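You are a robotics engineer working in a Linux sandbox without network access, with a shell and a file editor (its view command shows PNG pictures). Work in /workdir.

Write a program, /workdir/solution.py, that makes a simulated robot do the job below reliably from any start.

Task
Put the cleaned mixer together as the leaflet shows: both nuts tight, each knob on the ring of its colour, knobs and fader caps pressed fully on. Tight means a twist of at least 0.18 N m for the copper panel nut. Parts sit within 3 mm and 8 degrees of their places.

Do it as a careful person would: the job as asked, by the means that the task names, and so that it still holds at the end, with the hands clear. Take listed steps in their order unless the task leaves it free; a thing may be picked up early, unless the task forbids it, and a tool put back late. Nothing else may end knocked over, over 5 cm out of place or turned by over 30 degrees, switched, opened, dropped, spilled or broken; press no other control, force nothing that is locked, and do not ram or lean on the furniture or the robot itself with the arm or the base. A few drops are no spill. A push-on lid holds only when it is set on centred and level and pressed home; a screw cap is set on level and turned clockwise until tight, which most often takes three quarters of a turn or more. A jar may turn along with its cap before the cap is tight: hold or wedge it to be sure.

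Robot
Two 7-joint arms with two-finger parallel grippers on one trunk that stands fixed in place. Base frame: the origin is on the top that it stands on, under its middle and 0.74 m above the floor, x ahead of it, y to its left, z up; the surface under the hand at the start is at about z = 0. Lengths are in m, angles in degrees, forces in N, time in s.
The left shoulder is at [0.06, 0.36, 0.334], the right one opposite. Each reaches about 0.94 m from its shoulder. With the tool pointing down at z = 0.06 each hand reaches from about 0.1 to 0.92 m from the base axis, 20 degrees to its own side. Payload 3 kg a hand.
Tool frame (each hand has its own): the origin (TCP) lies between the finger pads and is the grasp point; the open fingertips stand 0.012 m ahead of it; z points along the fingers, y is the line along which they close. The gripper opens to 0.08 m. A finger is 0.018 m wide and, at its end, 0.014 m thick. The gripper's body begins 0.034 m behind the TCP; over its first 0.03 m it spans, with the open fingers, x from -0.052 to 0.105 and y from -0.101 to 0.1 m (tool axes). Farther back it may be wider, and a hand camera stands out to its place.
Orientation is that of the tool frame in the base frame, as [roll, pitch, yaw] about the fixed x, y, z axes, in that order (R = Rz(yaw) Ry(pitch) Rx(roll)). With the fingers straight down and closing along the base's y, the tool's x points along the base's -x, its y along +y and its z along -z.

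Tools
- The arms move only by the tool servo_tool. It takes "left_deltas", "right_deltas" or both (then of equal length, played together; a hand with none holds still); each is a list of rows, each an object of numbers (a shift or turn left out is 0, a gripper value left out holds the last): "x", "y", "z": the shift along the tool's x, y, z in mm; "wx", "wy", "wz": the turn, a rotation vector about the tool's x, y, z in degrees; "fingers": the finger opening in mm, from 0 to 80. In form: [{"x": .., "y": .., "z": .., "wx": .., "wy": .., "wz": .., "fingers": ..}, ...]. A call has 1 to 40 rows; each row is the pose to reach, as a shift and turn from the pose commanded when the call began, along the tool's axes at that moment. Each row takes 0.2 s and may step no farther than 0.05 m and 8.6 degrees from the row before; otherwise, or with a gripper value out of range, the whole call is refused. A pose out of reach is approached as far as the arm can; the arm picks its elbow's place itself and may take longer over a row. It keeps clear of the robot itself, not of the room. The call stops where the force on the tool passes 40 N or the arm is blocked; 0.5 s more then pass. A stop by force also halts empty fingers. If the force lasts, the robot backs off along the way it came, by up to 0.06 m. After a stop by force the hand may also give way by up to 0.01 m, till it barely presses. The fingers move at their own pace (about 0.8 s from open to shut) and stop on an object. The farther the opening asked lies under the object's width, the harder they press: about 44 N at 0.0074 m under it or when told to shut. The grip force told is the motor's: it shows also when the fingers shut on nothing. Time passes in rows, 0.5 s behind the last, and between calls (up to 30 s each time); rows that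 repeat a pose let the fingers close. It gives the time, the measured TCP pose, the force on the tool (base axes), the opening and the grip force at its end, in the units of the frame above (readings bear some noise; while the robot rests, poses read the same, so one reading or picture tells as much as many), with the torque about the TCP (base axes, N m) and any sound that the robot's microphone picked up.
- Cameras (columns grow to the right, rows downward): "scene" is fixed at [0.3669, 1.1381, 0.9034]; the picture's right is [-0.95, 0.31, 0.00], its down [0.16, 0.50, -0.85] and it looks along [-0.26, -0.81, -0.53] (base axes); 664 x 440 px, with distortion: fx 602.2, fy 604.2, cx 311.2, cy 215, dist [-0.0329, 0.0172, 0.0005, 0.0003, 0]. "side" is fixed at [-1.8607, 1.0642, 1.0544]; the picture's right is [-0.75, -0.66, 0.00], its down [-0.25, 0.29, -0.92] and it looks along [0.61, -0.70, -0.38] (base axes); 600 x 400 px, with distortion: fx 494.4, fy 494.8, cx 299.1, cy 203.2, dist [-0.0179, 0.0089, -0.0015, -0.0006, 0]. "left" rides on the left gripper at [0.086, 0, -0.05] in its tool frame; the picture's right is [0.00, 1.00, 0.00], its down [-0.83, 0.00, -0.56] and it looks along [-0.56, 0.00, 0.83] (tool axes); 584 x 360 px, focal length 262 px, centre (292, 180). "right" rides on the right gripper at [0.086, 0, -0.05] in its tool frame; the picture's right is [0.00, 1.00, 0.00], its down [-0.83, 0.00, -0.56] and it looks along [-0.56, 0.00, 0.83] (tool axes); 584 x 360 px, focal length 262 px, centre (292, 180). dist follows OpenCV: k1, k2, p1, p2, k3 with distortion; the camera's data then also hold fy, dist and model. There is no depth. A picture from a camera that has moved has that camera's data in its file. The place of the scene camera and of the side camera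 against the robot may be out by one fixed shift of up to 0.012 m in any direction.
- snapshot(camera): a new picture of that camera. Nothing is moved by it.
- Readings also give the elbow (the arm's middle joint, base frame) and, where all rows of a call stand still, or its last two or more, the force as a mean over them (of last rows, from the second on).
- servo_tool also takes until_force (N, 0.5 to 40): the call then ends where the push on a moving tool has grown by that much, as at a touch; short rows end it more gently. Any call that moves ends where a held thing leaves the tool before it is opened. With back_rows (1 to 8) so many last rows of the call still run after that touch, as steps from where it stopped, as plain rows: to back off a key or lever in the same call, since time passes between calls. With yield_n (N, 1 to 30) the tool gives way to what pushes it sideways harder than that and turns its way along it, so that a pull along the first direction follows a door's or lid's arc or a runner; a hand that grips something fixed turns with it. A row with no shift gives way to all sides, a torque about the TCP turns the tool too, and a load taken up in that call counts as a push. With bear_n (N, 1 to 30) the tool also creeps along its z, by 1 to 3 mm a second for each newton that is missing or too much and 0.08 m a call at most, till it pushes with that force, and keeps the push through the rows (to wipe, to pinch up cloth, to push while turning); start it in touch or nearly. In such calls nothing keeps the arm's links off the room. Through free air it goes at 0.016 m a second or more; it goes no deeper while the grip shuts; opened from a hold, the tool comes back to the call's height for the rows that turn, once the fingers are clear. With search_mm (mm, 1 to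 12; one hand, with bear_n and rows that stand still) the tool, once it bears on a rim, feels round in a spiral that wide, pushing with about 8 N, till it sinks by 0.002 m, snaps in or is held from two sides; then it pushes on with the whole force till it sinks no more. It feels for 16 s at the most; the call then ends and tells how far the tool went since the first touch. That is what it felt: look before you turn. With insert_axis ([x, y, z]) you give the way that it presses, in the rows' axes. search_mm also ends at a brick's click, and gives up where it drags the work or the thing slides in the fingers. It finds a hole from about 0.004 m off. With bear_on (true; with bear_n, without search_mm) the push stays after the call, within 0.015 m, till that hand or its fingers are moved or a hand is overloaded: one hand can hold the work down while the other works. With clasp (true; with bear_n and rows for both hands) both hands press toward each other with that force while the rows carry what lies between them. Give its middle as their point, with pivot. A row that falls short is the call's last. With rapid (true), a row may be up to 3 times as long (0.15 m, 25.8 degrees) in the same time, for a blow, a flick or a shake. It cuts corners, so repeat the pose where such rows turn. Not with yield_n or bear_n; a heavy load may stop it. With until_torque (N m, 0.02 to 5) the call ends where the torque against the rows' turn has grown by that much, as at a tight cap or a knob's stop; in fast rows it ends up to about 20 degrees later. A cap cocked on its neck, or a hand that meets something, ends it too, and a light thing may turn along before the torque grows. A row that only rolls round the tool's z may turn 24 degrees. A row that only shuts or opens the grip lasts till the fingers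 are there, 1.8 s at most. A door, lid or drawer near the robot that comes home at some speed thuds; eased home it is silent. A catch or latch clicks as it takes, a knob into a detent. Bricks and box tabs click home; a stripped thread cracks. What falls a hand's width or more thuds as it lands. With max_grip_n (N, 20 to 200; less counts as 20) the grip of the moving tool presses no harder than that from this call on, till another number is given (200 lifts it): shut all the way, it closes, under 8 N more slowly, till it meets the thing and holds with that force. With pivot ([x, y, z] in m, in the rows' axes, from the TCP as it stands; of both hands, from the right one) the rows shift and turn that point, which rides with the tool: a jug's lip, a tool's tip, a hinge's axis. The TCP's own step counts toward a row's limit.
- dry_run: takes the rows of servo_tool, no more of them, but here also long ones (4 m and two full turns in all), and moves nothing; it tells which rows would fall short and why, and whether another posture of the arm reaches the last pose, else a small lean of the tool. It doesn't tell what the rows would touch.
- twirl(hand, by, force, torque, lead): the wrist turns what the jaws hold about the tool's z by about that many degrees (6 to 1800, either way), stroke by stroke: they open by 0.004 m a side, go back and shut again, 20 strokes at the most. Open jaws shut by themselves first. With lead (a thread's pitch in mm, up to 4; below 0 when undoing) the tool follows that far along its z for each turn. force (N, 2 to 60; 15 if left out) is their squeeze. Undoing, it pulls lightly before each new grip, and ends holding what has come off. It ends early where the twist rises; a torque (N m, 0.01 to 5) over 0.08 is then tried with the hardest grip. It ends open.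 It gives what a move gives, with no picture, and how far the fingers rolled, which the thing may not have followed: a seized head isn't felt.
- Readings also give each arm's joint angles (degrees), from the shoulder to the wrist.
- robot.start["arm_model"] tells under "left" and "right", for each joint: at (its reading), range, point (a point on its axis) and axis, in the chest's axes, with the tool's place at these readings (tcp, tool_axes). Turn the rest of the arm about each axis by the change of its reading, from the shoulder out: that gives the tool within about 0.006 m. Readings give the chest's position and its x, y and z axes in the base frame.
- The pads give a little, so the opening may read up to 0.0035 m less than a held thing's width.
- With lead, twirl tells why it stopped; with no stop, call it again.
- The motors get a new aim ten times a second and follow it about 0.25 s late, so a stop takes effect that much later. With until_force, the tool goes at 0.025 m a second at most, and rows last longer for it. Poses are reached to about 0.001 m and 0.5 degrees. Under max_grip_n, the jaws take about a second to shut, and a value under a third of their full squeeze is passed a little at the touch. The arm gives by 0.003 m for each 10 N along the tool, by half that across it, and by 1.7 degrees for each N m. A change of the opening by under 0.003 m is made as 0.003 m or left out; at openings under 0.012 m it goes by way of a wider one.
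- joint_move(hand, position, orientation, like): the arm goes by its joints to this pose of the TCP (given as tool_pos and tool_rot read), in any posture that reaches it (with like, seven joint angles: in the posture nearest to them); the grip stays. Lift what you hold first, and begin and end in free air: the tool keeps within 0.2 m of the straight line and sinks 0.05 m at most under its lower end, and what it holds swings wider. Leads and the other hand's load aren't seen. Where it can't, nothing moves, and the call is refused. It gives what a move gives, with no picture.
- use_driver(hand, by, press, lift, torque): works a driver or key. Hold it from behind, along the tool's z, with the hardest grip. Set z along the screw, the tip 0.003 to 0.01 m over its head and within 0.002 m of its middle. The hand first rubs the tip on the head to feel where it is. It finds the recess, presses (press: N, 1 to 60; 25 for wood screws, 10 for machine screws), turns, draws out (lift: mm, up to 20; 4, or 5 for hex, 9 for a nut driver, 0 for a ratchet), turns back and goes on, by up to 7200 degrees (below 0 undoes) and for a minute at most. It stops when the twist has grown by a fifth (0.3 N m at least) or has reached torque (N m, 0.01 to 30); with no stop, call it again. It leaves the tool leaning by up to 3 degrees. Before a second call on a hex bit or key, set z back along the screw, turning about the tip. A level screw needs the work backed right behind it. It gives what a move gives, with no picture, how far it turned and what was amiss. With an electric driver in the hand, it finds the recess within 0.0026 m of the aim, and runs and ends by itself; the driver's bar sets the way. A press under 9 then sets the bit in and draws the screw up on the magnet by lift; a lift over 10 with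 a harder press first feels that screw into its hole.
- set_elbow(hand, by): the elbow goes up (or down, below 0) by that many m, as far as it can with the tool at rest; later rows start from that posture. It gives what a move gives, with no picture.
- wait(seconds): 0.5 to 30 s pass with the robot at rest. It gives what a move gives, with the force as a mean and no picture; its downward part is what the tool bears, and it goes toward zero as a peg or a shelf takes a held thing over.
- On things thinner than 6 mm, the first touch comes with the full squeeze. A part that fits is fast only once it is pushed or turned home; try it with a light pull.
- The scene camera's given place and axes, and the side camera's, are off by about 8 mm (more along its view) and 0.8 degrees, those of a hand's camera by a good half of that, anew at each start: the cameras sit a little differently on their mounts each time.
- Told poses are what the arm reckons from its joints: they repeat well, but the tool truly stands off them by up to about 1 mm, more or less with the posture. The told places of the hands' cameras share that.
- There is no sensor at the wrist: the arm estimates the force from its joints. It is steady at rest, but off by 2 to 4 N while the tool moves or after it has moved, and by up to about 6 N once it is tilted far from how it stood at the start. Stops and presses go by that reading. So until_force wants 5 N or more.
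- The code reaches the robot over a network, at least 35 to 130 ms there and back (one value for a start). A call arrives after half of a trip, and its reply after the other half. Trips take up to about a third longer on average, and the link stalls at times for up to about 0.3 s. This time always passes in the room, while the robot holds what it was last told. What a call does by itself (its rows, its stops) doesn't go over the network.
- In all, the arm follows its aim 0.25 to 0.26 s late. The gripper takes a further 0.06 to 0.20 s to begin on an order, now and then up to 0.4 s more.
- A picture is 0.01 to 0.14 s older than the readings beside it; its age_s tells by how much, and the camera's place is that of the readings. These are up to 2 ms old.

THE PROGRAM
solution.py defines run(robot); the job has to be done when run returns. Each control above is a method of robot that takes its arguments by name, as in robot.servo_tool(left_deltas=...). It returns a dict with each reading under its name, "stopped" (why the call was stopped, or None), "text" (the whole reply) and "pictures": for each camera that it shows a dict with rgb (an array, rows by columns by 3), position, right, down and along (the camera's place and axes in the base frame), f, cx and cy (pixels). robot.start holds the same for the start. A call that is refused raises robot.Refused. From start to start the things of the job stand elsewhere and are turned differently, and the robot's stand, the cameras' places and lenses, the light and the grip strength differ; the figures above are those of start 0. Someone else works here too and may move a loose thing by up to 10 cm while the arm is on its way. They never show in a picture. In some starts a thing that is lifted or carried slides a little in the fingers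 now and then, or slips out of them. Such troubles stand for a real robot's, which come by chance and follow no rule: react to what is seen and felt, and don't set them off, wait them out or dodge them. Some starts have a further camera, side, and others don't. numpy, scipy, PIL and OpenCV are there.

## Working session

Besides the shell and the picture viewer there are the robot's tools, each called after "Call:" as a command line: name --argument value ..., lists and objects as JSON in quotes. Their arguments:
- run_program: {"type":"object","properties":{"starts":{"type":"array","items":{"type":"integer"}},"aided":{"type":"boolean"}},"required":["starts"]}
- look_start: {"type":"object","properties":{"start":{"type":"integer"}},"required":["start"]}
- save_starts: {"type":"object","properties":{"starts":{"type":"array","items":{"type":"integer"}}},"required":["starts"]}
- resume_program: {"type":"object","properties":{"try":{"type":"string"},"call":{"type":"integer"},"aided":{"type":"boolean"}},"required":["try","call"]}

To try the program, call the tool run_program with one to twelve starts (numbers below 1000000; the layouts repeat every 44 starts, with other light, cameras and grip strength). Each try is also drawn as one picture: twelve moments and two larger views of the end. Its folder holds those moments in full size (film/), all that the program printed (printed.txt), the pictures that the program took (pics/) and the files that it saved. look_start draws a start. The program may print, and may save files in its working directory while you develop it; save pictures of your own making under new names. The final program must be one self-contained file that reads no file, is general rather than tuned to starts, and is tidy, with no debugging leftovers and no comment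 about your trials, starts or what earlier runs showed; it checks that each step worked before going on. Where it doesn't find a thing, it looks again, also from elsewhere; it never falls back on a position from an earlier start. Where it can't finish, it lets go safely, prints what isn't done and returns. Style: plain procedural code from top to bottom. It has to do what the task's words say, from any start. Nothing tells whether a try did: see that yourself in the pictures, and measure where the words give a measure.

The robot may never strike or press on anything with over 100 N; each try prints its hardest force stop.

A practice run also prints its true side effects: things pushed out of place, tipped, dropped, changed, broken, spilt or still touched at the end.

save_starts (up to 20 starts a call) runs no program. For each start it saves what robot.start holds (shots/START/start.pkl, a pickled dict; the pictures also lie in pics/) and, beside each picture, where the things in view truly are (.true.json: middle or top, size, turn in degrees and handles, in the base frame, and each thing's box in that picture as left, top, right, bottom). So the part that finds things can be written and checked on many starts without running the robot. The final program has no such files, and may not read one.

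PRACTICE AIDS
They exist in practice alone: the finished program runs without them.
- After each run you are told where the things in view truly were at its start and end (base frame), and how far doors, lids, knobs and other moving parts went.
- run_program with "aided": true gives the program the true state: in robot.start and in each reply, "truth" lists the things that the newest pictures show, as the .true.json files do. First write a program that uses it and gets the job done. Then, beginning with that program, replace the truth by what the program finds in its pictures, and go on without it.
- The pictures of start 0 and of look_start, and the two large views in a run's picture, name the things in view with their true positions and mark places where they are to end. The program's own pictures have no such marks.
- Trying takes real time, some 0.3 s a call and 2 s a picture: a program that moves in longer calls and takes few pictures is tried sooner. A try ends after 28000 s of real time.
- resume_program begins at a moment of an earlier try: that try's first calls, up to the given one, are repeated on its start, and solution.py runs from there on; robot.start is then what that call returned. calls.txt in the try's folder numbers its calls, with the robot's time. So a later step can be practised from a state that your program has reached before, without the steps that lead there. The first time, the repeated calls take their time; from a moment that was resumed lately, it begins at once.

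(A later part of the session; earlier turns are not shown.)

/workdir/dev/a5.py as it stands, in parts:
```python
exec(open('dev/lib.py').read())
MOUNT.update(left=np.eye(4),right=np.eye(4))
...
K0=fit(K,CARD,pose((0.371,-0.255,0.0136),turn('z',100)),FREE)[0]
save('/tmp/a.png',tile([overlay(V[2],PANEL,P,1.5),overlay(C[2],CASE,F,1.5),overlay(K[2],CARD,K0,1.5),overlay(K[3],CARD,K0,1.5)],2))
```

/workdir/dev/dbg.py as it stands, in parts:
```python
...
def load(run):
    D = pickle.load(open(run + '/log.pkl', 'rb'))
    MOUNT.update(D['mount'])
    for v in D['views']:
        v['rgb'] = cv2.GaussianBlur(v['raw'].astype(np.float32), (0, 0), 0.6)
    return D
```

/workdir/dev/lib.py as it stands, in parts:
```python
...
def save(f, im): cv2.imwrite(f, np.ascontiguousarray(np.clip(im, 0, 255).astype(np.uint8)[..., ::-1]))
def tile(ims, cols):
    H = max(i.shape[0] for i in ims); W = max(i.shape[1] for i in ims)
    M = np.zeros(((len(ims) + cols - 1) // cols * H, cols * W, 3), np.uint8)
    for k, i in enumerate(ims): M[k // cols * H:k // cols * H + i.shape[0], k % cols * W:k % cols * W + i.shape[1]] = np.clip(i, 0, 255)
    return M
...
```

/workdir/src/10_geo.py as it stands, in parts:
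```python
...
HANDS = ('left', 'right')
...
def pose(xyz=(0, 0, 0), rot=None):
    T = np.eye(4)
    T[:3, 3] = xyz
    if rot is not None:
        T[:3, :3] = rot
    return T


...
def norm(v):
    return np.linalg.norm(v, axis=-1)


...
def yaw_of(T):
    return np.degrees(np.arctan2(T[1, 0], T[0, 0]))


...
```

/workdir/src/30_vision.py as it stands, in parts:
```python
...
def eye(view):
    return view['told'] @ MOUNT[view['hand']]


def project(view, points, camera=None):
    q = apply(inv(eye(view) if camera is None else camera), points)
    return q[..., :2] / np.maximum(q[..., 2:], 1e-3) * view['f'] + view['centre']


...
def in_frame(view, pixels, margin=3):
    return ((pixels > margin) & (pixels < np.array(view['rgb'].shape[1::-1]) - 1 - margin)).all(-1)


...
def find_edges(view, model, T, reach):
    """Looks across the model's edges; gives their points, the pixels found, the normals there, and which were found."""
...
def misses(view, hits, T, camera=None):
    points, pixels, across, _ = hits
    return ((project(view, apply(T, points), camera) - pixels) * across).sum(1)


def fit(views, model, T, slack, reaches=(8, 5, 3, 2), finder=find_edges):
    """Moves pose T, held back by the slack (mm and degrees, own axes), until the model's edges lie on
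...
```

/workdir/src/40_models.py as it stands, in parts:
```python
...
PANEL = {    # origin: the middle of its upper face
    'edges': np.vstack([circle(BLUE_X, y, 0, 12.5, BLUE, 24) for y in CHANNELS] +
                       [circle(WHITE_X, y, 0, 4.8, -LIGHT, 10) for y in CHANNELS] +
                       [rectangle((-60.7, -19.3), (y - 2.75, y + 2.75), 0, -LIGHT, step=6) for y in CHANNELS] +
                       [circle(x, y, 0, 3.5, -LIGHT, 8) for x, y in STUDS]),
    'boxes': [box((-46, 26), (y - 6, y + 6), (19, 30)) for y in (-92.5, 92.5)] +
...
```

Call:
run_program --starts '[17,8,2,15,10,6]' --aided true

```text
start 17: the program ran to its end; ended at 80 s after 56 calls; force stops 0; side effects: none; picture: runs/005_start17/film.png
truly, at the start (base frame, m): channel card middle [0.42, -0.17, 0.031], turned -90.0 degrees; channel card middle [0.42, -0.245, 0.031], turned 90.0 degrees; channel card middle [0.37, -0.366, 0.031], turned -126.0 degrees; mixer panel middle [0.41, 0.26, 0.04], turned -90.0 degrees; copper panel nut middle [0.256, 0.32, 0.019], turned -33.0 degrees; copper panel nut middle [0.2, 0.111, 0.011], turned -56.0 degrees; blue knob middle [0.228, 0.068, 0.021], turned -9.0 degrees; white knob middle [0.237, -0.034, 0.021], turned 33.0 degrees; fader cap middle [0.261, -0.369, 0.02], turned -8.0 degrees; blue knob middle [0.196, -0.251, 0.008], turned 91.0 degrees; white knob middle [0.193, 0.225, 0.008], turned 95.0 degrees; fader cap middle [0.214, -0.169, 0.02], turned -130.0 degrees; blue knob middle [0.298, 0.323, 0.021], turned -14.0 degrees; white knob middle [0.173, -0.191, 0.009], turned -146.0 degrees; fader cap middle [0.174, -0.075, 0.008], turned -86.0 degrees; mixer leaflet middle [0.645, 0.014,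 0.133], turned -90.0 degrees
truly, at the end (base frame, m): channel card middle [0.42, -0.17, 0.031], turned -90.0 degrees; channel card middle [0.42, -0.245, 0.031], turned 90.0 degrees; channel card middle [0.37, -0.366, 0.031], turned -126.0 degrees; mixer panel middle [0.41, 0.26, 0.04], turned -90.0 degrees; copper panel nut middle [0.256, 0.32, 0.019], turned -33.0 degrees; copper panel nut middle [0.2, 0.111, 0.011], turned -56.0 degrees; blue knob middle [0.228, 0.068, 0.021], turned -9.0 degrees; white knob middle [0.237, -0.034, 0.021], turned 33.0 degrees; fader cap middle [0.261, -0.369, 0.02], turned -8.0 degrees; blue knob middle [0.196, -0.251, 0.008], turned 91.0 degrees; white knob middle [0.193, 0.225, 0.008], turned 95.0 degrees; fader cap middle [0.214, -0.169, 0.02], turned -130.0 degrees; blue knob middle [0.298, 0.323, 0.021], turned -14.0 degrees; white knob middle [0.173, -0.191, 0.009], turned -146.0 degrees; fader cap middle [0.174, -0.075, 0.008], turned -86.0 degrees; brown job board middle [0.365, 0.0, 0.012], turned -90.0 degrees
truly, parts that move: door lever turns from 0 (shut) to 40 (open) degrees: -0 at the start, -0 to -0 on the way, -0 at the end
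': [0.012, 0.051]}, {'name': 'mixer panel', 'centre': [0.41, 0.26, 0.04], 'size': [0.21, 0.17, 0.031], 'yaw': -90.0, 'tilt': 0, 'foot_top_z': [0.024, 0.055]}, {'name': 'copper panel nut', 'centre': [0.256, 0.32, 0.019], 'size': [0.024, 0.024, 0.014], 'yaw': -33.0, 'tilt': 0, 'foot_top_z': [0.012, 0.026]}, {'name': 'copper panel nut', 'centre': [0.2, 0.111, 0.011], 'size': [0.024, 0.024, 0.014], 'yaw': -56.0, 'tilt': 51, 'foot_top_z': [-0.007, 0.029]}, {'name': 'blue knob', 'centre': [0.228, 0.068, 0.021], 'size': [0.017, 0.017, 0.018], 'yaw': -9.0, 'tilt': 0, 'foot_top_z': [0.012, 0.03]}, {'name': 'white knob', 'centre': [0.237, -0.034, 0.021], 'size': [0.017, 0.017, 0.018], 'yaw': 33.0, 'tilt': 0, 'foot_top_z': [0.012, 0.03]}, {'name': 'fader cap', 'centre': [0.261, -0.369, 0.02], 'size': [0.014, 0.022, 0.015], 'yaw': -8.0, 'tilt': 0, 'foot_top_z': [0.012, 0.027]}, {'name': 'blue knob', 'centre': [0.196, -0.251, 0.008], 'size': [0.017, 0.017, 0.018], 'yaw': 91.0, 'tilt': 88, 'foot_top_z': [-0.003, 0.019]}, {'name': 'white knob', 'centre': [0.193, 0.225, 0.008], 'size': [0.017, 0.017, 0.018], 'yaw': 95.0, 'tilt': 88, 'foot_top_z': [-0.003, 0.019]}, {'name': 'fader cap', 'centre': [0.214, -0.169, 0.02], 'size': [0.014, 0.022, 0.015], 'yaw': -130.0, 'tilt': 0, 'foot_top_z': [0.012, 0.027]}, {'name': 'blue knob', 'centre': [0.298, 0.323, 0.021], 'size': [0.017, 0.017, 0.018], 'yaw': -14.0, 'tilt': 0, 'foot_top_z': [0.012, 0.03]}, {'name': 'white knob', 'centre': [0.173, -0.191, 0.009], 'size': [0.017, 0.017, 0.018], 'yaw': -146.0, 'tilt': 0, 'foot_top_z': [0.0, 0.018]}, {'name': 'fader cap', 'centre': [0.174, -0.075, 0.008], 'size': [0.014, 0.022, 0.015], 'yaw': -86.0, 'tilt': 0, 'foot_top_z': [0.0, 0.015]}, {'name': 'brown job board', 'centre': [0.365, 0.0, 0.012], 'size':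 [0.8, 0.31, 0.024], 'yaw': -90.0, 'tilt': 0, 'foot_top_z': [0.0, 0.024]}], 'pictures': {}}
[  78.5]    text: left hand out of reach, approached as far as the arm can: row 1 (row 1: the arm would meet the other arm; short by 0.027 m and 2.0 degrees) | head pan, tilt: [-6.3, 63.7]
[  78.5] blue knob [ 0.2  -0.25  0.01] left out of reach [51.5, 38.6, 28.8, 100.6, -18.6, 68.2, 16.1] 0.0
[  79.5]    text: left hand out of reach, approached as far as the arm can: row 1 (row 1: the arm would meet the robot's body; short by 0.005 m and 7.0 degrees) | head pan, tilt: [-6.3, 63.7]
[  79.5] blue knob [ 0.2  -0.25  0.01] left out of reach [51.5, 38.6, 28.8, 100.6, -18.6, 68.2, 16.1] 69.86808009687729

start 8: the program ran to its end; ended at 78 s after 46 calls; force stops 0; side effects: none; picture: runs/005_start8/film.png
truly, at the start (base frame, m): channel card middle [0.458, -0.155, 0.031], turned 97.0 degrees; channel card middle [0.426, -0.234, 0.031], turned 76.0 degrees; channel card middle [0.423, -0.392, 0.031], turned -83.0 degrees; mixer panel middle [0.41, 0.26, 0.04], turned -90.0 degrees; copper panel nut middle [0.167, 0.245, 0.007], turned 63.0 degrees; copper panel nut middle [0.234, 0.071, 0.019], turned -24.0 degrees; blue knob middle [0.17, -0.026, 0.009], turned -19.0 degrees; white knob middle [0.303, 0.347, 0.021], turned -107.0 degrees; fader cap middle [0.193, -0.261, 0.008], turned 27.0 degrees; blue knob middle [0.261, -0.231, 0.021], turned -104.0 degrees; white knob middle [0.187, 0.031, 0.009], turned -107.0 degrees; fader cap middle [0.246, -0.154, 0.02], turned 165.0 degrees; blue knob middle [0.288, 0.253, 0.021], turned 27.0 degrees; white knob middle [0.24, -0.339, 0.021], turned 142.0 degrees; fader cap middle [0.293, -0.174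, 0.02], turned -61.0 degrees; mixer leaflet middle [0.647, 0.03, 0.133], turned -89.0 degrees
truly, at the end (base frame, m): channel card middle [0.458, -0.155, 0.031], turned 97.0 degrees; channel card middle [0.426, -0.234, 0.031], turned 76.0 degrees; channel card middle [0.423, -0.392, 0.031], turned -83.0 degrees; mixer panel middle [0.41, 0.26, 0.04], turned -90.0 degrees; copper panel nut middle [0.167, 0.245, 0.007], turned 63.0 degrees; copper panel nut middle [0.234, 0.071, 0.019], turned -24.0 degrees; blue knob middle [0.17, -0.026, 0.009], turned -19.0 degrees; white knob middle [0.303, 0.347, 0.021], turned -107.0 degrees; fader cap middle [0.193, -0.261, 0.008], turned 27.0 degrees; blue knob middle [0.261, -0.231, 0.021], turned -104.0 degrees; white knob middle [0.187, 0.031, 0.009], turned -107.0 degrees; fader cap middle [0.246, -0.154, 0.02], turned 165.0 degrees; blue knob middle [0.288, 0.253, 0.021], turned 27.0 degrees; white knob middle [0.24, -0.339, 0.021], turned 142.0 degrees; fader cap middle [0.293, -0.174, 0.02], turned -61.0 degrees; brown job board middle [0.365, 0.0, 0.012], turned -90.0 degrees
tilt': 0, 'foot_top_z': [0.012, 0.051]}, {'name': 'channel card', 'centre': [0.426, -0.234, 0.031], 'size': [0.04, 0.144, 0.038], 'yaw': 76.0, 'tilt': 0, 'foot_top_z': [0.012, 0.051]}, {'name': 'channel card', 'centre': [0.423, -0.392, 0.031], 'size': [0.04, 0.144, 0.038], 'yaw': -83.0, 'tilt': 0, 'foot_top_z': [0.012, 0.051]}, {'name': 'mixer panel', 'centre': [0.41, 0.26, 0.04], 'size': [0.21, 0.17, 0.031], 'yaw': -90.0, 'tilt': 0, 'foot_top_z': [0.024, 0.055]}, {'name': 'copper panel nut', 'centre': [0.167, 0.245, 0.007], 'size': [0.024, 0.024, 0.014], 'yaw': 63.0, 'tilt': 0, 'foot_top_z': [0.0, 0.014]}, {'name': 'copper panel nut', 'centre':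 [0.234, 0.071, 0.019], 'size': [0.024, 0.024, 0.014], 'yaw': -24.0, 'tilt': 0, 'foot_top_z': [0.012, 0.026]}, {'name': 'blue knob', 'centre': [0.17, -0.026, 0.009], 'size': [0.017, 0.017, 0.018], 'yaw': -19.0, 'tilt': 180, 'foot_top_z': [0.0, 0.018]}, {'name': 'white knob', 'centre': [0.303, 0.347, 0.021], 'size': [0.017, 0.017, 0.018], 'yaw': -107.0, 'tilt': 0, 'foot_top_z': [0.012, 0.03]}, {'name': 'fader cap', 'centre': [0.193, -0.261, 0.008], 'size': [0.014, 0.022, 0.015], 'yaw': 27.0, 'tilt': 0, 'foot_top_z': [0.0, 0.015]}, {'name': 'blue knob', 'centre': [0.261, -0.231, 0.021], 'size': [0.017, 0.017, 0.018], 'yaw': -104.0, 'tilt': 0, 'foot_top_z': [0.012, 0.03]}, {'name': 'white knob', 'centre': [0.187, 0.031, 0.009], 'size': [0.017, 0.017, 0.018], 'yaw': -107.0, 'tilt': 0, 'foot_top_z': [0.0, 0.018]}, {'name': 'fader cap', 'centre': [0.246, -0.154, 0.02], 'size': [0.014, 0.022, 0.015], 'yaw': 165.0, 'tilt': 0, 'foot_top_z': [0.012, 0.027]}, {'name': 'blue knob', 'centre': [0.288, 0.253, 0.021], 'size': [0.017, 0.017, 0.018], 'yaw': 27.0, 'tilt': 0, 'foot_top_z': [0.012, 0.03]}, {'name': 'white knob', 'centre': [0.24, -0.339, 0.021], 'size': [0.017, 0.017, 0.018], 'yaw': 142.0, 'tilt': 0, 'foot_top_z': [0.012, 0.03]}, {'name': 'fader cap', 'centre': [0.293, -0.174, 0.02], 'size': [0.014, 0.022, 0.015], 'yaw': -61.0, 'tilt': 0, 'foot_top_z': [0.012, 0.027]}, {'name': 'mixer case', 'centre': [0.415, 0.0, 0.037], 'size': [0.21, 0.17, 0.05], 'yaw': -90.0, 'tilt': 0, 'foot_top_z': [0.012, 0.062]}], 'pictures': {}}
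[  74.4]    text: head pan, tilt: [3.4, 64.1]
[  74.4] blue knob [ 0.17 -0.03  0.01] left None [119.7, 31.5, -44.2, 129.6, 26.1, 56.7, -19.0] 0.0
[  77.6]    text: head pan, tilt: [3.4, 64.1]
[  77.6] blue knob [ 0.17 -0.03  0.01] left None [142.1, 19.2, -59.3, 152.6, 45.8, 23.6, 37.1] 69.79436128263575

start 2: the program ran to its end; ended at 76 s after 51 calls; force stops 0; side effects: none; picture: runs/005_start2/film.png
truly, at the start (base frame, m): channel card middle [0.42, -0.17, 0.031], turned -90.0 degrees; channel card middle [0.352, -0.249, 0.031], turned 89.0 degrees; channel card middle [0.402, -0.408, 0.03], turned -175.0 degrees; mixer panel middle [0.41, 0.26, 0.04], turned -90.0 degrees; copper panel nut middle [0.289, 0.346, 0.019], turned -126.0 degrees; copper panel nut middle [0.168, 0.165, 0.007], turned -6.0 degrees; blue knob middle [0.293, -0.391, 0.021], turned 22.0 degrees; white knob middle [0.298, 0.178, 0.021], turned -14.0 degrees; fader cap middle [0.252, -0.341, 0.02], turned -111.0 degrees; blue knob middle [0.219, 0.231, 0.021], turned -47.0 degrees; white knob middle [0.244, -0.206, 0.021], turned -147.0 degrees; fader cap middle [0.182, -0.33, 0.007], turned 103.0 degrees; blue knob middle [0.176, 0.075, 0.009], turned -163.0 degrees; white knob middle [0.197, 0.019, 0.009], turned -85.0 degrees; fader cap middle [0.193, -0.116, 0.011], turned 82.0 degrees; mixer leaflet middle [0.642, -0.051, 0.133], turned -88.0 degrees
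truly, at the end (base frame, m): channel card middle [0.42, -0.17, 0.031], turned -90.0 degrees; channel card middle [0.352, -0.249, 0.031], turned 89.0 degrees; channel card middle [0.402, -0.408, 0.03], turned -175.0 degrees; mixer panel middle [0.41, 0.26, 0.04], turned -90.0 degrees; copper panel nut middle [0.289, 0.346, 0.019], turned -126.0 degrees; copper panel nut middle [0.168, 0.165, 0.007], turned -6.0 degrees; blue knob middle [0.293, -0.391, 0.021], turned 22.0 degrees; white knob middle [0.298, 0.178, 0.021], turned -14.0 degrees; fader cap middle [0.252, -0.341, 0.02], turned -111.0 degrees; blue knob middle [0.219, 0.231, 0.021], turned -47.0 degrees; white knob middle [0.244, -0.206, 0.021], turned -147.0 degrees; fader cap middle [0.182, -0.33, 0.007], turned 103.0 degrees; blue knob middle [0.176, 0.075, 0.009], turned -163.0 degrees; white knob middle [0.197, 0.019, 0.009], turned -85.0 degrees; fader cap middle [0.193, -0.116, 0.011], turned 82.0 degrees; brown job board middle [0.365, 0.0, 0.012], turned -90.0 degrees
03], 'size': [0.04, 0.144, 0.038], 'yaw': -175.0, 'tilt': 9, 'foot_top_z': [0.0, 0.061]}, {'name': 'mixer panel', 'centre': [0.41, 0.26, 0.04], 'size': [0.21, 0.17, 0.031], 'yaw': -90.0, 'tilt': 0, 'foot_top_z': [0.024, 0.055]}, {'name': 'copper panel nut', 'centre': [0.289, 0.346, 0.019], 'size': [0.024, 0.024, 0.014], 'yaw': -126.0, 'tilt': 0, 'foot_top_z': [0.012, 0.026]}, {'name': 'copper panel nut', 'centre': [0.168, 0.165, 0.007], 'size': [0.024, 0.024, 0.014], 'yaw': -6.0, 'tilt': 0, 'foot_top_z': [0.0, 0.014]}, {'name': 'blue knob', 'centre': [0.293, -0.391, 0.021], 'size': [0.017, 0.017, 0.018], 'yaw': 22.0, 'tilt': 0, 'foot_top_z': [0.012, 0.03]}, {'name': 'white knob', 'centre': [0.298, 0.178, 0.021], 'size': [0.017, 0.017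, 0.018], 'yaw': -14.0, 'tilt': 0, 'foot_top_z': [0.012, 0.03]}, {'name': 'fader cap', 'centre': [0.252, -0.341, 0.02], 'size': [0.014, 0.022, 0.015], 'yaw': -111.0, 'tilt': 0, 'foot_top_z': [0.012, 0.027]}, {'name': 'blue knob', 'centre': [0.219, 0.231, 0.021], 'size': [0.017, 0.017, 0.018], 'yaw': -47.0, 'tilt': 0, 'foot_top_z': [0.012, 0.03]}, {'name': 'white knob', 'centre': [0.244, -0.206, 0.021], 'size': [0.017, 0.017, 0.018], 'yaw': -147.0, 'tilt': 0, 'foot_top_z': [0.012, 0.03]}, {'name': 'fader cap', 'centre': [0.182, -0.33, 0.007], 'size': [0.014, 0.022, 0.015], 'yaw': 103.0, 'tilt': 90, 'foot_top_z': [0.0, 0.014]}, {'name': 'blue knob', 'centre': [0.176, 0.075, 0.009], 'size': [0.017, 0.017, 0.018], 'yaw': -163.0, 'tilt': 0, 'foot_top_z': [0.0, 0.018]}, {'name': 'white knob', 'centre': [0.197, 0.019, 0.009], 'size': [0.017, 0.017, 0.018], 'yaw': -85.0, 'tilt': 0, 'foot_top_z': [0.0, 0.018]}, {'name': 'fader cap', 'centre': [0.193, -0.116, 0.011], 'size': [0.014, 0.022, 0.015], 'yaw': 82.0, 'tilt': 90, 'foot_top_z': [0.0, 0.022]}, {'name': 'brown job board', 'centre': [0.365, 0.0, 0.012], 'size': [0.8, 0.31, 0.024], 'yaw': -90.0, 'tilt': 0, 'foot_top_z': [0.0, 0.024]}], 'pictures': {}}
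[  75.4]    text: left hand out of reach, approached as far as the arm can: row 4 (row 4: the arm would meet the other arm; short by 0.012 m and 4.0 degrees)
[  75.4] fader cap [ 0.18 -0.33  0.01] left out of reach [91.3, 29.6, -14.8, 116.2, 10.0, 43.4, 41.5] 0.0
[  76.2]    text: left hand out of reach, approached as far as the arm can: row 1 (row 1: the arm would meet the other arm; short by 0.033 m and 5.0 degrees)
[  76.2] fader cap [ 0.18 -0.33  0.01] left out of reach [91.2, 29.7, -14.7, 115.8, 10.1, 43.7, 41.5] 69.88214248679691

start 15: the program ran to its end; ended at 75 s after 46 calls; force stops 0; side effects: none; picture: runs/005_start15/film.png
truly, at the start (base frame, m): channel card middle [0.42, -0.27, 0.031], turned -90.0 degrees; channel card middle [0.465, -0.496, 0.031], turned 71.0 degrees; channel card middle [0.513, -0.404, 0.031], turned -99.0 degrees; mixer panel middle [0.41, 0.16, 0.04], turned -90.0 degrees; copper panel nut middle [0.19, 0.183, 0.012], turned 106.0 degrees; copper panel nut middle [0.185, -0.121, 0.007], turned -99.0 degrees; blue knob middle [0.289, -0.427, 0.021], turned 37.0 degrees; white knob middle [0.169, -0.161, 0.009], turned -155.0 degrees; fader cap middle [0.193, -0.275, 0.008], turned 165.0 degrees; blue knob middle [0.196, 0.131, 0.009], turned 35.0 degrees; white knob middle [0.294, 0.169, 0.021], turned 132.0 degrees; fader cap middle [0.227, -0.266, 0.02], turned -35.0 degrees; blue knob middle [0.201, -0.181, 0.009], turned 177.0 degrees; white knob middle [0.271, 0.064, 0.021], turned 87.0 degrees; fader cap middle [0.242, -0.352, 0.02], turned 145.0 degrees; mixer leaflet middle [0.646, -0.088, 0.133], turned -90.0 degrees
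truly, at the end (base frame, m): channel card middle [0.42, -0.27, 0.031], turned -90.0 degrees; channel card middle [0.465, -0.496, 0.031], turned 71.0 degrees; channel card middle [0.513, -0.404, 0.031], turned -99.0 degrees; mixer panel middle [0.41, 0.16, 0.04], turned -90.0 degrees; copper panel nut middle [0.19, 0.183, 0.012], turned 106.0 degrees; copper panel nut middle [0.185, -0.121, 0.007], turned -99.0 degrees; blue knob middle [0.289, -0.427, 0.021], turned 37.0 degrees; white knob middle [0.169, -0.161, 0.009], turned -155.0 degrees; fader cap middle [0.193, -0.275, 0.008], turned 165.0 degrees; blue knob middle [0.196, 0.131, 0.009], turned 35.0 degrees; white knob middle [0.294, 0.169, 0.021], turned 132.0 degrees; fader cap middle [0.227, -0.266, 0.02], turned -35.0 degrees; blue knob middle [0.201, -0.181, 0.009], turned 177.0 degrees; white knob middle [0.271, 0.064, 0.021], turned 87.0 degrees; fader cap middle [0.242, -0.352, 0.02], turned 145.0 degrees; brown job board middle [0.365, -0.1, 0.012], turned -90.0 degrees
ze': [0.04, 0.144, 0.038], 'yaw': -99.0, 'tilt': 0, 'foot_top_z': [0.012, 0.051]}, {'name': 'mixer panel', 'centre': [0.41, 0.16, 0.04], 'size': [0.21, 0.17, 0.031], 'yaw': -90.0, 'tilt': 0, 'foot_top_z': [0.024, 0.055]}, {'name': 'copper panel nut', 'centre': [0.19, 0.183, 0.012], 'size': [0.024, 0.024, 0.014], 'yaw': 106.0, 'tilt': 90, 'foot_top_z': [-0.005, 0.029]}, {'name': 'copper panel nut', 'centre': [0.185, -0.121, 0.007], 'size': [0.024, 0.024, 0.014], 'yaw': -99.0, 'tilt': 0, 'foot_top_z': [0.0, 0.014]}, {'name': 'blue knob', 'centre': [0.289, -0.427, 0.021], 'size': [0.017, 0.017, 0.018], 'yaw': 37.0, 'tilt': 0, 'foot_top_z': [0.012, 0.03]}, {'name': 'white knob', 'centre': [0.169, -0.161, 0.009], 'size': [0.017, 0.017, 0.018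], 'yaw': -155.0, 'tilt': 0, 'foot_top_z': [0.0, 0.018]}, {'name': 'fader cap', 'centre': [0.193, -0.275, 0.008], 'size': [0.014, 0.022, 0.015], 'yaw': 165.0, 'tilt': 0, 'foot_top_z': [0.0, 0.015]}, {'name': 'blue knob', 'centre': [0.196, 0.131, 0.009], 'size': [0.017, 0.017, 0.018], 'yaw': 35.0, 'tilt': 0, 'foot_top_z': [0.0, 0.018]}, {'name': 'white knob', 'centre': [0.294, 0.169, 0.021], 'size': [0.017, 0.017, 0.018], 'yaw': 132.0, 'tilt': 0, 'foot_top_z': [0.012, 0.03]}, {'name': 'fader cap', 'centre': [0.227, -0.266, 0.02], 'size': [0.014, 0.022, 0.015], 'yaw': -35.0, 'tilt': 0, 'foot_top_z': [0.012, 0.027]}, {'name': 'blue knob', 'centre': [0.201, -0.181, 0.009], 'size': [0.017, 0.017, 0.018], 'yaw': 177.0, 'tilt': 0, 'foot_top_z': [0.0, 0.018]}, {'name': 'white knob', 'centre': [0.271, 0.064, 0.021], 'size': [0.017, 0.017, 0.018], 'yaw': 87.0, 'tilt': 0, 'foot_top_z': [0.012, 0.03]}, {'name': 'fader cap', 'centre': [0.242, -0.352, 0.02], 'size': [0.014, 0.022, 0.015], 'yaw': 145.0, 'tilt': 0, 'foot_top_z': [0.012, 0.027]}, {'name': 'brown job board', 'centre': [0.365, -0.1, 0.012], 'size': [0.8, 0.31, 0.024], 'yaw': -90.0, 'tilt': 0, 'foot_top_z': [0.0, 0.024]}], 'pictures': {}}
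[  73.8]    text: left hand out of reach, approached as far as the arm can: row 12 (row 12: the arm would meet the robot's body; short by 0.02 m and 0.0 degrees)
[  73.8] white knob [ 0.17 -0.16  0.01] left out of reach [24.6, 69.1, 69.5, 97.0, -55.9, 88.9, 33.0] 0.0
[  74.7]    text: left hand out of reach, approached as far as the arm can: row 1 (row 1: the arm would meet the robot's body; short by 0.004 m and 6.0 degrees)
[  74.7] white knob [ 0.17 -0.16  0.01] left out of reach [24.6, 68.8, 69.4, 97.2, -55.9, 88.8, 33.6] 69.84488725841874

start 10: the program ran to its end; ended at 77 s after 46 calls; force stops 0; side effects: none; picture: runs/005_start10/film.png
truly, at the start (base frame, m): channel card middle [0.42, -0.27, 0.031], turned -90.0 degrees; channel card middle [0.42, -0.345, 0.031], turned 90.0 degrees; channel card middle [0.356, -0.493, 0.031], turned 142.0 degrees; mixer panel middle [0.41, 0.16, 0.04], turned -90.0 degrees; copper panel nut middle [0.172, 0.031, 0.007], turned -173.0 degrees; copper panel nut middle [0.169, 0.101, 0.007], turned 165.0 degrees; blue knob middle [0.168, -0.037, 0.009], turned -120.0 degrees; white knob middle [0.299, 0.08, 0.021], turned -164.0 degrees; fader cap middle [0.263, -0.466, 0.02], turned 58.0 degrees; blue knob middle [0.284, -0.332, 0.021], turned 176.0 degrees; white knob middle [0.282, -0.105, 0.021], turned -178.0 degrees; fader cap middle [0.201, -0.092, 0.014], turned 52.0 degrees; blue knob middle [0.212, 0.235, 0.021], turned -164.0 degrees; white knob middle [0.215, -0.262, 0.021], turned 41.0 degrees; fader cap middle [0.232, -0.374, 0.02], turned -144.0 degrees; mixer leaflet middle [0.649, -0.069, 0.133], turned -90.0 degrees
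truly, at the end (base frame, m): channel card middle [0.42, -0.27, 0.031], turned -90.0 degrees; channel card middle [0.42, -0.345, 0.031], turned 90.0 degrees; channel card middle [0.356, -0.493, 0.031], turned 142.0 degrees; mixer panel middle [0.41, 0.16, 0.04], turned -90.0 degrees; copper panel nut middle [0.172, 0.031, 0.007], turned -173.0 degrees; copper panel nut middle [0.169, 0.101, 0.007], turned 165.0 degrees; blue knob middle [0.168, -0.037, 0.009], turned -120.0 degrees; white knob middle [0.299, 0.08, 0.021], turned -164.0 degrees; fader cap middle [0.263, -0.466, 0.02], turned 58.0 degrees; blue knob middle [0.284, -0.332, 0.021], turned 176.0 degrees; white knob middle [0.282, -0.105, 0.021], turned -178.0 degrees; fader cap middle [0.201, -0.092, 0.014], turned 52.0 degrees; blue knob middle [0.212, 0.235, 0.021], turned -164.0 degrees; white knob middle [0.215, -0.262, 0.021], turned 41.0 degrees; fader cap middle [0.232, -0.374, 0.02], turned -144.0 degrees; brown job board middle [0.365, -0.1, 0.012], turned -90.0 degrees
truly, parts that move: door lever turns from 0 (shut) to 40 (open) degrees: -0 at the start, -0 to -0 on the way, -0 at the end
': 'channel card', 'centre': [0.42, -0.27, 0.031], 'size': [0.04, 0.144, 0.038], 'yaw': -90.0, 'tilt': 0, 'foot_top_z': [0.012, 0.051]}, {'name': 'channel card', 'centre': [0.42, -0.345, 0.031], 'size': [0.04, 0.144, 0.038], 'yaw': 90.0, 'tilt': 0, 'foot_top_z': [0.012, 0.051]}, {'name': 'channel card', 'centre': [0.356, -0.493, 0.031], 'size': [0.04, 0.144, 0.038], 'yaw': 142.0, 'tilt': 0, 'foot_top_z': [0.012, 0.051]}, {'name': 'mixer panel', 'centre': [0.41, 0.16, 0.04], 'size': [0.21, 0.17, 0.031], 'yaw': -90.0, 'tilt': 0, 'foot_top_z': [0.024, 0.055]}, {'name': 'copper panel nut', 'centre': [0.172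, 0.031, 0.007], 'size': [0.024, 0.024, 0.014], 'yaw': -173.0, 'tilt': 0, 'foot_top_z': [0.0, 0.014]}, {'name': 'copper panel nut', 'centre': [0.169, 0.101, 0.007], 'size': [0.024, 0.024, 0.014], 'yaw': 165.0, 'tilt': 0, 'foot_top_z': [0.0, 0.014]}, {'name': 'blue knob', 'centre': [0.168, -0.037, 0.009], 'size': [0.017, 0.017, 0.018], 'yaw': -120.0, 'tilt': 0, 'foot_top_z': [0.0, 0.018]}, {'name': 'white knob', 'centre': [0.299, 0.08, 0.021], 'size': [0.017, 0.017, 0.018], 'yaw': -164.0, 'tilt': 0, 'foot_top_z': [0.012, 0.03]}, {'name': 'fader cap', 'centre': [0.263, -0.466, 0.02], 'size': [0.014, 0.022, 0.015], 'yaw': 58.0, 'tilt': 0, 'foot_top_z': [0.012, 0.027]}, {'name': 'blue knob', 'centre': [0.284, -0.332, 0.021], 'size': [0.017, 0.017, 0.018], 'yaw': 176.0, 'tilt': 0, 'foot_top_z': [0.012, 0.03]}, {'name': 'white knob', 'centre': [0.282, -0.105, 0.021], 'size': [0.017, 0.017, 0.018], 'yaw': -178.0, 'tilt': 0, 'foot_top_z': [0.012, 0.03]}, {'name': 'fader cap', 'centre': [0.201, -0.092, 0.014], 'size': [0.014, 0.022, 0.015], 'yaw': 52.0, 'tilt': 43, 'foot_top_z': [0.0, 0.028]}, {'name': 'blue knob', 'centre': [0.212, 0.235, 0.021], 'size': [0.017, 0.017, 0.018], 'yaw': -164.0, 'tilt': 0, 'foot_top_z': [0.012, 0.03]}, {'name': 'white knob', 'centre': [0.215, -0.262, 0.021], 'size': [0.017, 0.017, 0.018], 'yaw': 41.0, 'tilt': 0, 'foot_top_z': [0.012, 0.03]}, {'name': 'fader cap', 'centre': [0.232, -0.374, 0.02], 'size': [0.014, 0.022, 0.015], 'yaw': -144.0, 'tilt': 0, 'foot_top_z': [0.012, 0.027]}, {'name': 'mixer case', 'centre': [0.415, -0.1, 0.037], 'size': [0.21, 0.17, 0.05], 'yaw': -90.0, 'tilt': 0, 'foot_top_z': [0.012, 0.062]}], 'pictures': {}}
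[  73.5] fader cap [ 0.2  -0.09  0.01] left None [60.4, 30.7, 12.8, 115.4, -7.5, 59.8, 5.3] 0.0
[  76.7] fader cap [ 0.2  -0.09  0.01] left None [68.1, 15.2, 4.0, 142.3, -2.3, 22.4, 71.6] 69.82564639569335

start 6: the program ran to its end; ended at 72 s after 41 calls; force stops 0; side effects: none; picture: runs/005_start6/film.png
truly, at the start (base frame, m): channel card middle [0.415, -0.188, 0.031], turned -69.0 degrees; channel card middle [0.339, -0.386, 0.031], turned 81.0 degrees; channel card middle [0.509, -0.335, 0.031], turned -163.0 degrees; mixer panel middle [0.41, 0.26, 0.04], turned -90.0 degrees; copper panel nut middle [0.223, 0.085, 0.019], turned -72.0 degrees; copper panel nut middle [0.216, 0.343, 0.019], turned -168.0 degrees; blue knob middle [0.279, -0.222, 0.021], turned 133.0 degrees; white knob middle [0.236, 0.211, 0.021], turned 111.0 degrees; fader cap middle [0.305, -0.311, 0.02], turned 85.0 degrees; blue knob middle [0.186, 0.099, 0.009], turned 5.0 degrees; white knob middle [0.292, 0.183, 0.021], turned -172.0 degrees; fader cap middle [0.219, -0.177, 0.02], turned 150.0 degrees; blue knob middle [0.26, 0.111, 0.021], turned 92.0 degrees; white knob middle [0.172, -0.205, 0.009], turned 95.0 degrees; fader cap middle [0.233, -0.05, 0.02], turned -166.0 degrees; mixer leaflet middle [0.645, -0.002, 0.133], turned -88.0 degrees
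truly, at the end (base frame, m): channel card middle [0.415, -0.188, 0.031], turned -69.0 degrees; channel card middle [0.339, -0.386, 0.031], turned 81.0 degrees; channel card middle [0.509, -0.335, 0.031], turned -163.0 degrees; mixer panel middle [0.41, 0.26, 0.04], turned -90.0 degrees; copper panel nut middle [0.223, 0.085, 0.019], turned -72.0 degrees; copper panel nut middle [0.216, 0.343, 0.019], turned -168.0 degrees; blue knob middle [0.279, -0.222, 0.021], turned 133.0 degrees; white knob middle [0.236, 0.211, 0.021], turned 111.0 degrees; fader cap middle [0.305, -0.311, 0.02], turned 85.0 degrees; blue knob middle [0.186, 0.099, 0.009], turned 5.0 degrees; white knob middle [0.292, 0.183, 0.021], turned -172.0 degrees; fader cap middle [0.219, -0.177, 0.02], turned 150.0 degrees; blue knob middle [0.26, 0.111, 0.021], turned 92.0 degrees; white knob middle [0.172, -0.205, 0.009], turned 95.0 degrees; fader cap middle [0.233, -0.05, 0.02], turned -166.0 degrees; brown job board middle [0.365, 0.0, 0.012], turned -90.0 degrees
1], 'size': [0.04, 0.144, 0.038], 'yaw': -163.0, 'tilt': 0, 'foot_top_z': [0.012, 0.051]}, {'name': 'mixer panel', 'centre': [0.41, 0.26, 0.04], 'size': [0.21, 0.17, 0.031], 'yaw': -90.0, 'tilt': 0, 'foot_top_z': [0.024, 0.055]}, {'name': 'copper panel nut', 'centre': [0.223, 0.085, 0.019], 'size': [0.024, 0.024, 0.014], 'yaw': -72.0, 'tilt': 0, 'foot_top_z': [0.012, 0.026]}, {'name': 'copper panel nut', 'centre': [0.216, 0.343, 0.019], 'size': [0.024, 0.024, 0.014], 'yaw': -168.0, 'tilt': 0, 'foot_top_z': [0.012, 0.026]}, {'name': 'blue knob', 'centre': [0.279, -0.222, 0.021], 'size': [0.017, 0.017, 0.018], 'yaw': 133.0, 'tilt': 0, 'foot_top_z': [0.012, 0.03]}, {'name': 'white knob', 'centre': [0.236, 0.211, 0.021], 'size': [0.017, 0.017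, 0.018], 'yaw': 111.0, 'tilt': 0, 'foot_top_z': [0.012, 0.03]}, {'name': 'fader cap', 'centre': [0.305, -0.311, 0.02], 'size': [0.014, 0.022, 0.015], 'yaw': 85.0, 'tilt': 0, 'foot_top_z': [0.012, 0.027]}, {'name': 'blue knob', 'centre': [0.186, 0.099, 0.009], 'size': [0.017, 0.017, 0.018], 'yaw': 5.0, 'tilt': 0, 'foot_top_z': [0.0, 0.018]}, {'name': 'white knob', 'centre': [0.292, 0.183, 0.021], 'size': [0.017, 0.017, 0.018], 'yaw': -172.0, 'tilt': 0, 'foot_top_z': [0.012, 0.03]}, {'name': 'fader cap', 'centre': [0.219, -0.177, 0.02], 'size': [0.014, 0.022, 0.015], 'yaw': 150.0, 'tilt': 0, 'foot_top_z': [0.012, 0.027]}, {'name': 'blue knob', 'centre': [0.26, 0.111, 0.021], 'size': [0.017, 0.017, 0.018], 'yaw': 92.0, 'tilt': 0, 'foot_top_z': [0.012, 0.03]}, {'name': 'white knob', 'centre': [0.172, -0.205, 0.009], 'size': [0.017, 0.017, 0.018], 'yaw': 95.0, 'tilt': 0, 'foot_top_z': [0.0, 0.018]}, {'name': 'fader cap', 'centre': [0.233, -0.05, 0.02], 'size': [0.014, 0.022, 0.015], 'yaw': -166.0, 'tilt': 0, 'foot_top_z': [0.012, 0.027]}, {'name': 'mixer case', 'centre': [0.415, 0.0, 0.037], 'size': [0.21, 0.17, 0.05], 'yaw': -90.0, 'tilt': 0, 'foot_top_z': [0.012, 0.062]}], 'pictures': {}}
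[  70.2]    text: left hand out of reach, approached as far as the arm can: row 7 (row 7: the arm would meet the other arm; short by 0.01 m and 1.0 degrees)
[  70.2] white knob [ 0.17 -0.2   0.01] left out of reach [36.7, 44.7, 46.1, 100.3, -32.0, 72.7, 21.6] 0.0
[  71.4]    text: left hand out of reach, approached as far as the arm can: row 3 (row 3: the arm would meet the robot's body; short by 0.003 m and 6.0 degrees)
[  71.4] white knob [ 0.17 -0.2   0.01] left out of reach [36.8, 41.0, 44.6, 105.0, -30.7, 65.5, 35.2] 69.85664846269657
```

```bash
cd /workdir; ls runs; cat runs/*_start17/printed.txt | cut -c1-400; grep -h -A1 calibration runs/*/printed.txt
```

```text
002_start1
003_start0
004_start0
005_start10
005_start15
005_start17
005_start2
005_start6
005_start8
[   4.1]    text: head pan, tilt: [-6.3, 63.7]
[   4.1] panel (411.5 262.5 26.5 | yaw 0.0 tilt 0.0) 0.8505061864852905
[   6.3]    text: head pan, tilt: [-6.3, 63.7]
[   9.2]    text: head pan, tilt: [-6.3, 63.7]
[  11.9]    text: head pan, tilt: [-6.3, 63.7]
[  16.3]    text: head pan, tilt: [-6.3, 63.7]
[  19.1]    text: head pan, tilt: [-6.3, 63.7]
[  19.1] calibration left 5 [0.77 0.85 5.51] [ 0.17 -0.26 -0.07] 0.41970612152883996
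[  19.1] (409.7 260.4 26.4 | yaw -0.1 tilt 0.0)
[  23.9]    text: head pan, tilt: [-6.3, 63.7]
[  26.2]    text: head pan, tilt: [-6.3, 63.7]
[  30.8]    text: head pan, tilt: [-6.3, 63.7]
[  34.8]    text: right hand out of reach, approached as far as the arm can: row 14 (row 14: the arm is stretched; short by 0.004 m and 0.0 degrees) | head pan, tilt: [-6.3, 63.7]
[  34.8] calib move out of reach
[  37.8]    text: head pan, tilt: [-6.3, 63.7]
[  40.5]    text: head pan, tilt: [-6.3, 63.7]
[  44.9]    text: head pan, tilt: [-6.3, 63.7]
[  47.7]    text: head pan, tilt: [-6.3, 63.7]
[  47.7] calibration right 5 [-1.57  1.3   2.71] [ 0.15 -0.24 -0.21] 0.29349381160272586
[  47.7] (410.4 260.5 26.8 | yaw 0.5 tilt 0.0)
[  47.7] {'stopped': None, 'text': 'right hand would fall short: row 1 (row 1: the arm is stretched; short by 0.087 m and 31.0 degrees; no clear posture reaches the last pose from here; it does with the tool turned by [29.0, -8.0, 0.0] degrees about the base axes)', 'right hand would fall short': 'row 1 (row 1: the arm is stretched; short by 0.087 m and 31.0 degrees; no clear posture reaches the l
[  53.0]    text: right hand out of reach, approached as far as the arm can: row 8 (row 8: the arm is stretched; short by 0.019 m and 7.0 degrees) | head pan, tilt: [-6.3, 63.7]
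[  53.0] copper panel nut [0.26 0.32 0.02] right out of reach [64.9, 75.6, 14.3, 25.6, -9.6, 99.4, 17.8] 0.0
[  55.9]    text: head pan, tilt: [-6.3, 63.7]
[  55.9] copper panel nut [0.26 0.32 0.02] right None [72.1, 45.0, 2.0, 87.2, -1.4, 48.2, 70.7] 69.88330424315586
[  55.9] {'stopped': None, 'text': "right hand would fall short: row 1 (row 1: the arm would meet the robot's body; short by 0.047 m and 40.0 degrees; no clear posture reaches the last pose from here)", 'right hand would fall short': "row 1 (row 1: the arm would meet the robot's body; short by 0.047 m and 40.0 degrees; no clear posture reaches the last pose from here)", 'truth': [{'name': 'channel
[  58.0]    text: right hand out of reach, approached as far as the arm can: row 6 (row 6: the arm would meet the robot's body; short by 0.008 m and 7.0 degrees) | head pan, tilt: [-6.3, 63.7]
[  58.0] white knob [0.19 0.23 0.01] right out of reach [68.8, 45.4, 8.2, 84.9, -6.9, 61.5, 42.2] 0.0
[  58.9]    text: right hand out of reach, approached as far as the arm can: row 1 (row 1: the arm would meet the robot's body; short by 0.009 m and 4.0 degrees) | head pan, tilt: [-6.3, 63.7]
[  58.9] white knob [0.19 0.23 0.01] right out of reach [68.9, 43.4, 7.9, 88.4, -6.4, 58.9, 44.8] 69.86236251268883
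[  58.9] {'stopped': None, 'text': "right hand would fall short: row 1 (row 1: the arm would meet the robot's body; short by 0.147 m and 42.0 degrees; another posture of the arm reaches the last pose)", 'right hand would fall short': "row 1 (row 1: the arm would meet the robot's body; short by 0.147 m and 42.0 degrees; another posture of the arm reaches the last pose)", 'truth': [{'name': 'channel
[  60.2]    text: right hand out of reach, approached as far as the arm can: row 1 (row 1: the arm would meet the robot's body; short by 0.024 m and 7.0 degrees) | head pan, tilt: [-6.3, 63.7]
[  60.2] copper panel nut [0.2  0.11 0.01] right out of reach [68.9, 43.4, 7.9, 88.3, -6.4, 59.0, 44.8] 0.0
[  61.1]    text: right hand out of reach, approached as far as the arm can: row 1 (row 1: the arm would meet the robot's body; short by 0.036 m and 6.0 degrees) | head pan, tilt: [-6.3, 63.7]
[  61.1] copper panel nut [0.2  0.11 0.01] right out of reach [68.9, 43.4, 7.9, 88.3, -6.4, 59.0, 44.8] 69.8319856799792
[  64.7]    text: head pan, tilt: [-6.3, 63.7]
[  68.1]    text: head pan, tilt: [-6.3, 63.7]
[  72.1]    text: head pan, tilt: [-6.3, 63.7]
[  72.1] {'stopped': None, 'text': "left hand would fall short: row 1 (row 1: the arm would meet the robot's body; short by 0.034 m and 4.0 degrees; no clear posture reaches the last pose from here; it does with the tool turned by [-29.0, -6.0, 0.0] degrees about the base axes)", 'left hand would fall short': "row 1 (row 1: the arm would meet the robot's body; short by 0.034 m and 4.0 degrees; no 
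[  76.4]    text: left hand out of reach, approached as far as the arm can: row 8 (row 8: the arm would meet the robot's body; short by 0.027 m and 3.0 degrees) | head pan, tilt: [-6.3, 63.7]
[  76.4] white knob [ 0.17 -0.19  0.01] left out of reach [51.4, 39.5, 29.2, 99.4, -19.1, 69.8, 12.9] 0.0
[  77.4]    text: left hand out of reach, approached as far as the arm can: row 1 (row 1: the arm would meet the robot's body; short by 0.001 m and 4.0 degrees) | head pan, tilt: [-6.3, 63.7]
[  77.4] white knob [ 0.17 -0.19  0.01] left out of reach [51.5, 38.6, 28.8, 100.6, -18.5, 68.2, 16.2] 69.85320439446417
[  77.4] {'stopped': None, 'text': 'left hand would fall short: row 1 (row 1: the arm would meet the other arm; short by 0.091 m and 6.0 degrees; no clear posture reaches the last pose from here)', 'left hand would fall short': 'row 1 (row 1: the arm would meet the other arm; short by 0.091 m and 6.0 degrees; no clear posture reaches the last pose from here)', 'truth': [{'name': 'channel card', 'c
[  78.5]    text: left hand out of reach, approached as far as the arm can: row 1 (row 1: the arm would meet the other arm; short by 0.027 m and 2.0 degrees) | head pan, tilt: [-6.3, 63.7]
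[  78.5] blue knob [ 0.2  -0.25  0.01] left out of reach [51.5, 38.6, 28.8, 100.6, -18.6, 68.2, 16.1] 0.0
[  79.5]    text: left hand out of reach, approached as far as the arm can: row 1 (row 1: the arm would meet the robot's body; short by 0.005 m and 7.0 degrees) | head pan, tilt: [-6.3, 63.7]
[  79.5] blue knob [ 0.2  -0.25  0.01] left out of reach [51.5, 38.6, 28.8, 100.6, -18.6, 68.2, 16.1] 69.86808009687729
[  17.9] calibration left 5 [1.43 1.68 1.79] [-0.69  0.02 -1.  ] 0.19588087438838087
[  17.9] (410.4 160.0 26.6 | yaw 0.1 tilt 0.1)
[  45.1] calibration right 5 [5.62 3.61 3.06] [0.31 0.6  0.33] 0.228130896342419
[  45.1] (410.3 160.3 26.7 | yaw 0.3 tilt 0.1)
--
[  17.1] calibration left 5 [-1.87  0.16 -3.69] [-0.43 -0.44  0.15] 0.3237392495380565
[  17.1] (409.9 159.9 26.5 | yaw 0.1 tilt 0.1)
[  44.2] calibration right 5 [1.33 1.9  3.1 ] [ 0.3   0.13 -0.01] 0.12211148846350366
[  44.2] (409.9 160.7 26.4 | yaw -0.2 tilt 0.1)
--
[  19.1] calibration left 5 [0.77 0.85 5.51] [ 0.17 -0.26 -0.07] 0.41970612152883996
[  19.1] (409.7 260.4 26.4 | yaw -0.1 tilt 0.0)
--
[  47.7] calibration right 5 [-1.57  1.3   2.71] [ 0.15 -0.24 -0.21] 0.29349381160272586
[  47.7] (410.4 260.5 26.8 | yaw 0.5 tilt 0.0)
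--
[  17.8] calibration left 5 [-0.62  2.89 -5.7 ] [ 0.23 -0.21 -0.49] 0.11867580141986322
[  17.8] (410.0 260.1 26.4 | yaw 0.1 tilt 0.0)
--
[  45.7] calibration right 5 [ 0.47 -3.15  4.71] [-0.2   0.05 -0.3 ] 0.2652138472139539
[  45.7] (409.8 260.5 26.8 | yaw 0.2 tilt 0.1)
--
[  17.9] calibration left 5 [-0.46 -1.05 -3.37] [ 0.03 -0.31 -0.02] 0.42376487005790525
[  17.9] (410.1 260.2 26.0 | yaw -0.1 tilt 0.0)
--
[  46.0] calibration right 5 [-4.55 -3.   -1.17] [-0.12 -0.11  0.36] 0.30980670272511374
[  46.0] (410.2 260.3 27.0 | yaw 0.0 tilt 0.1)
--
[  19.4] calibration left 5 [-1.69  3.2  -5.97] [-0.06 -0.02 -0.02] 0.2684753636009547
[  19.4] (410.1 260.4 26.4 | yaw 0.1 tilt 0.1)
--
[  49.0] calibration right 5 [0.67 3.27 6.25] [-0.15 -0.35  0.02] 0.24757184112620656
[  49.0] (410.0 260.4 27.0 | yaw 0.0 tilt 0.0)
```

```bash
cd /workdir; cat > dev/a6.py <<'E'
exec(open('dev/lib.py').read())
ims=[]
for s in (17,8,2,15,10,6):
    D=load(f'runs/005_start{s}')
    for h in HANDS:
        V=[v for v in D['views'] if v['tag']=='calib' and v['hand']==h]
        P=[t for t in D['truth'] if t['name']=='mixer panel'][0]['centre']
        T0=pose((P[0],P[1],0.0265))
        out=[]
        for v in V:
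            T,sh=fit([v],PANEL,T0,(20,20,0.01,0.01,0.01,10),(3,2,2)); hits=find_edges(v,PANEL,T,2)
            out.append('%5.2f %5.2f %5.2f (%.2f)'%(*((T[:2,3]-P[:2])*1000),yaw_of(T),np.median(abs(misses(v,hits,T)))))
        print(s,h,' | '.join(out))
    for v in D['views']:
        if isinstance(v['tag'],tuple):
            t=v['tag'][1]; c=project(v,np.array(t['centre'])); d=norm(eye(v)[:3,3]-t['centre'])
            if not in_frame(v,c,20): continue
            r=0.022/d*261; M=np.array([[r/100,0,c[0]-r],[0,r/100,c[1]-r]])
            im=cv2.warpAffine(v['raw'],M,(200,200),flags=cv2.INTER_CUBIC|cv2.WARP_INVERSE_MAP)
            cv2.putText(im,f"{s} {t['name'][:6]} t{t['tilt']} d{d*1000:.0f}",(2,10),0,0.4,(255,255,0)); ims.append(im)
save('/tmp/a.png',tile(ims,9))
E
python3 dev/a6.py
```

```text
17 left -0.35  0.37 -0.12 (0.40) | -0.42  0.39 -0.10 (0.45) | -0.32  0.33 -0.08 (0.43) | -0.34  0.47 -0.15 (0.49) | -0.37  0.32 -0.13 (0.38)
17 right  0.46  0.72  0.39 (0.25) |  0.27  0.56  0.49 (0.26) |  0.37  0.56  0.45 (0.28) |  0.50  0.78  0.49 (0.35) |  0.40  0.52  0.45 (0.30)
8 left -0.08  0.20  0.12 (0.23) | -0.05  0.38  0.11 (0.33) |  0.21  0.36  0.14 (0.25) | -0.02  0.42  0.13 (0.31) |  0.09  0.55  0.13 (0.21)
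8 right  0.09  0.63  0.02 (0.23) |  0.02  0.49  0.04 (0.21) | -0.04  0.45 -0.02 (0.19) |  0.23  0.79  0.02 (0.26) |  0.09  0.39  0.01 (0.23)
2 left  0.07  0.04  0.14 (0.07) |  0.12  0.13  0.15 (0.07) |  0.05  0.25  0.14 (0.06) | -0.09  0.12  0.15 (0.10) | -0.15  0.23  0.12 (0.07)
2 right -0.14  0.63  0.25 (0.25) | -0.34  0.56  0.31 (0.29) | -0.15  0.63  0.28 (0.22) | -0.20  0.71  0.30 (0.29) | -0.03  0.54  0.18 (0.26)
15 left -0.11 -0.03  0.13 (0.27) | -0.32 -0.11  0.10 (0.34) | -0.08 -0.08  0.15 (0.30) | -0.18 -0.21  0.13 (0.40) | -0.20 -0.02  0.12 (0.30)
15 right -0.13  0.59 -0.18 (0.09) | -0.12  0.70 -0.16 (0.07) | -0.07  0.72 -0.15 (0.07) | -0.13  0.46 -0.22 (0.10) |  0.08  0.83 -0.17 (0.08)
10 left  0.49  0.00  0.11 (0.14) |  0.42 -0.22  0.10 (0.17) |  0.38  0.04  0.13 (0.15) |  0.50  0.05  0.02 (0.23) |  0.35 -0.12  0.06 (0.16)
10 right  0.49  0.27  0.29 (0.17) |  0.17  0.26  0.32 (0.21) |  0.25  0.41  0.29 (0.21) |  0.63  0.43  0.36 (0.24) |  0.29  0.50  0.30 (0.22)
6 left  0.02  0.21 -0.11 (0.41) | -0.02  0.43 -0.03 (0.48) |  0.09  0.17 -0.03 (0.43) | -0.16  0.21 -0.08 (0.47) |  0.08  0.11 -0.02 (0.41)
6 right  0.24  0.49 -0.01 (0.30) |  0.27  0.53  0.07 (0.34) |  0.10  0.17 -0.01 (0.27) |  0.50  0.49  0.01 (0.40) |  0.10  0.42  0.01 (0.34)
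```

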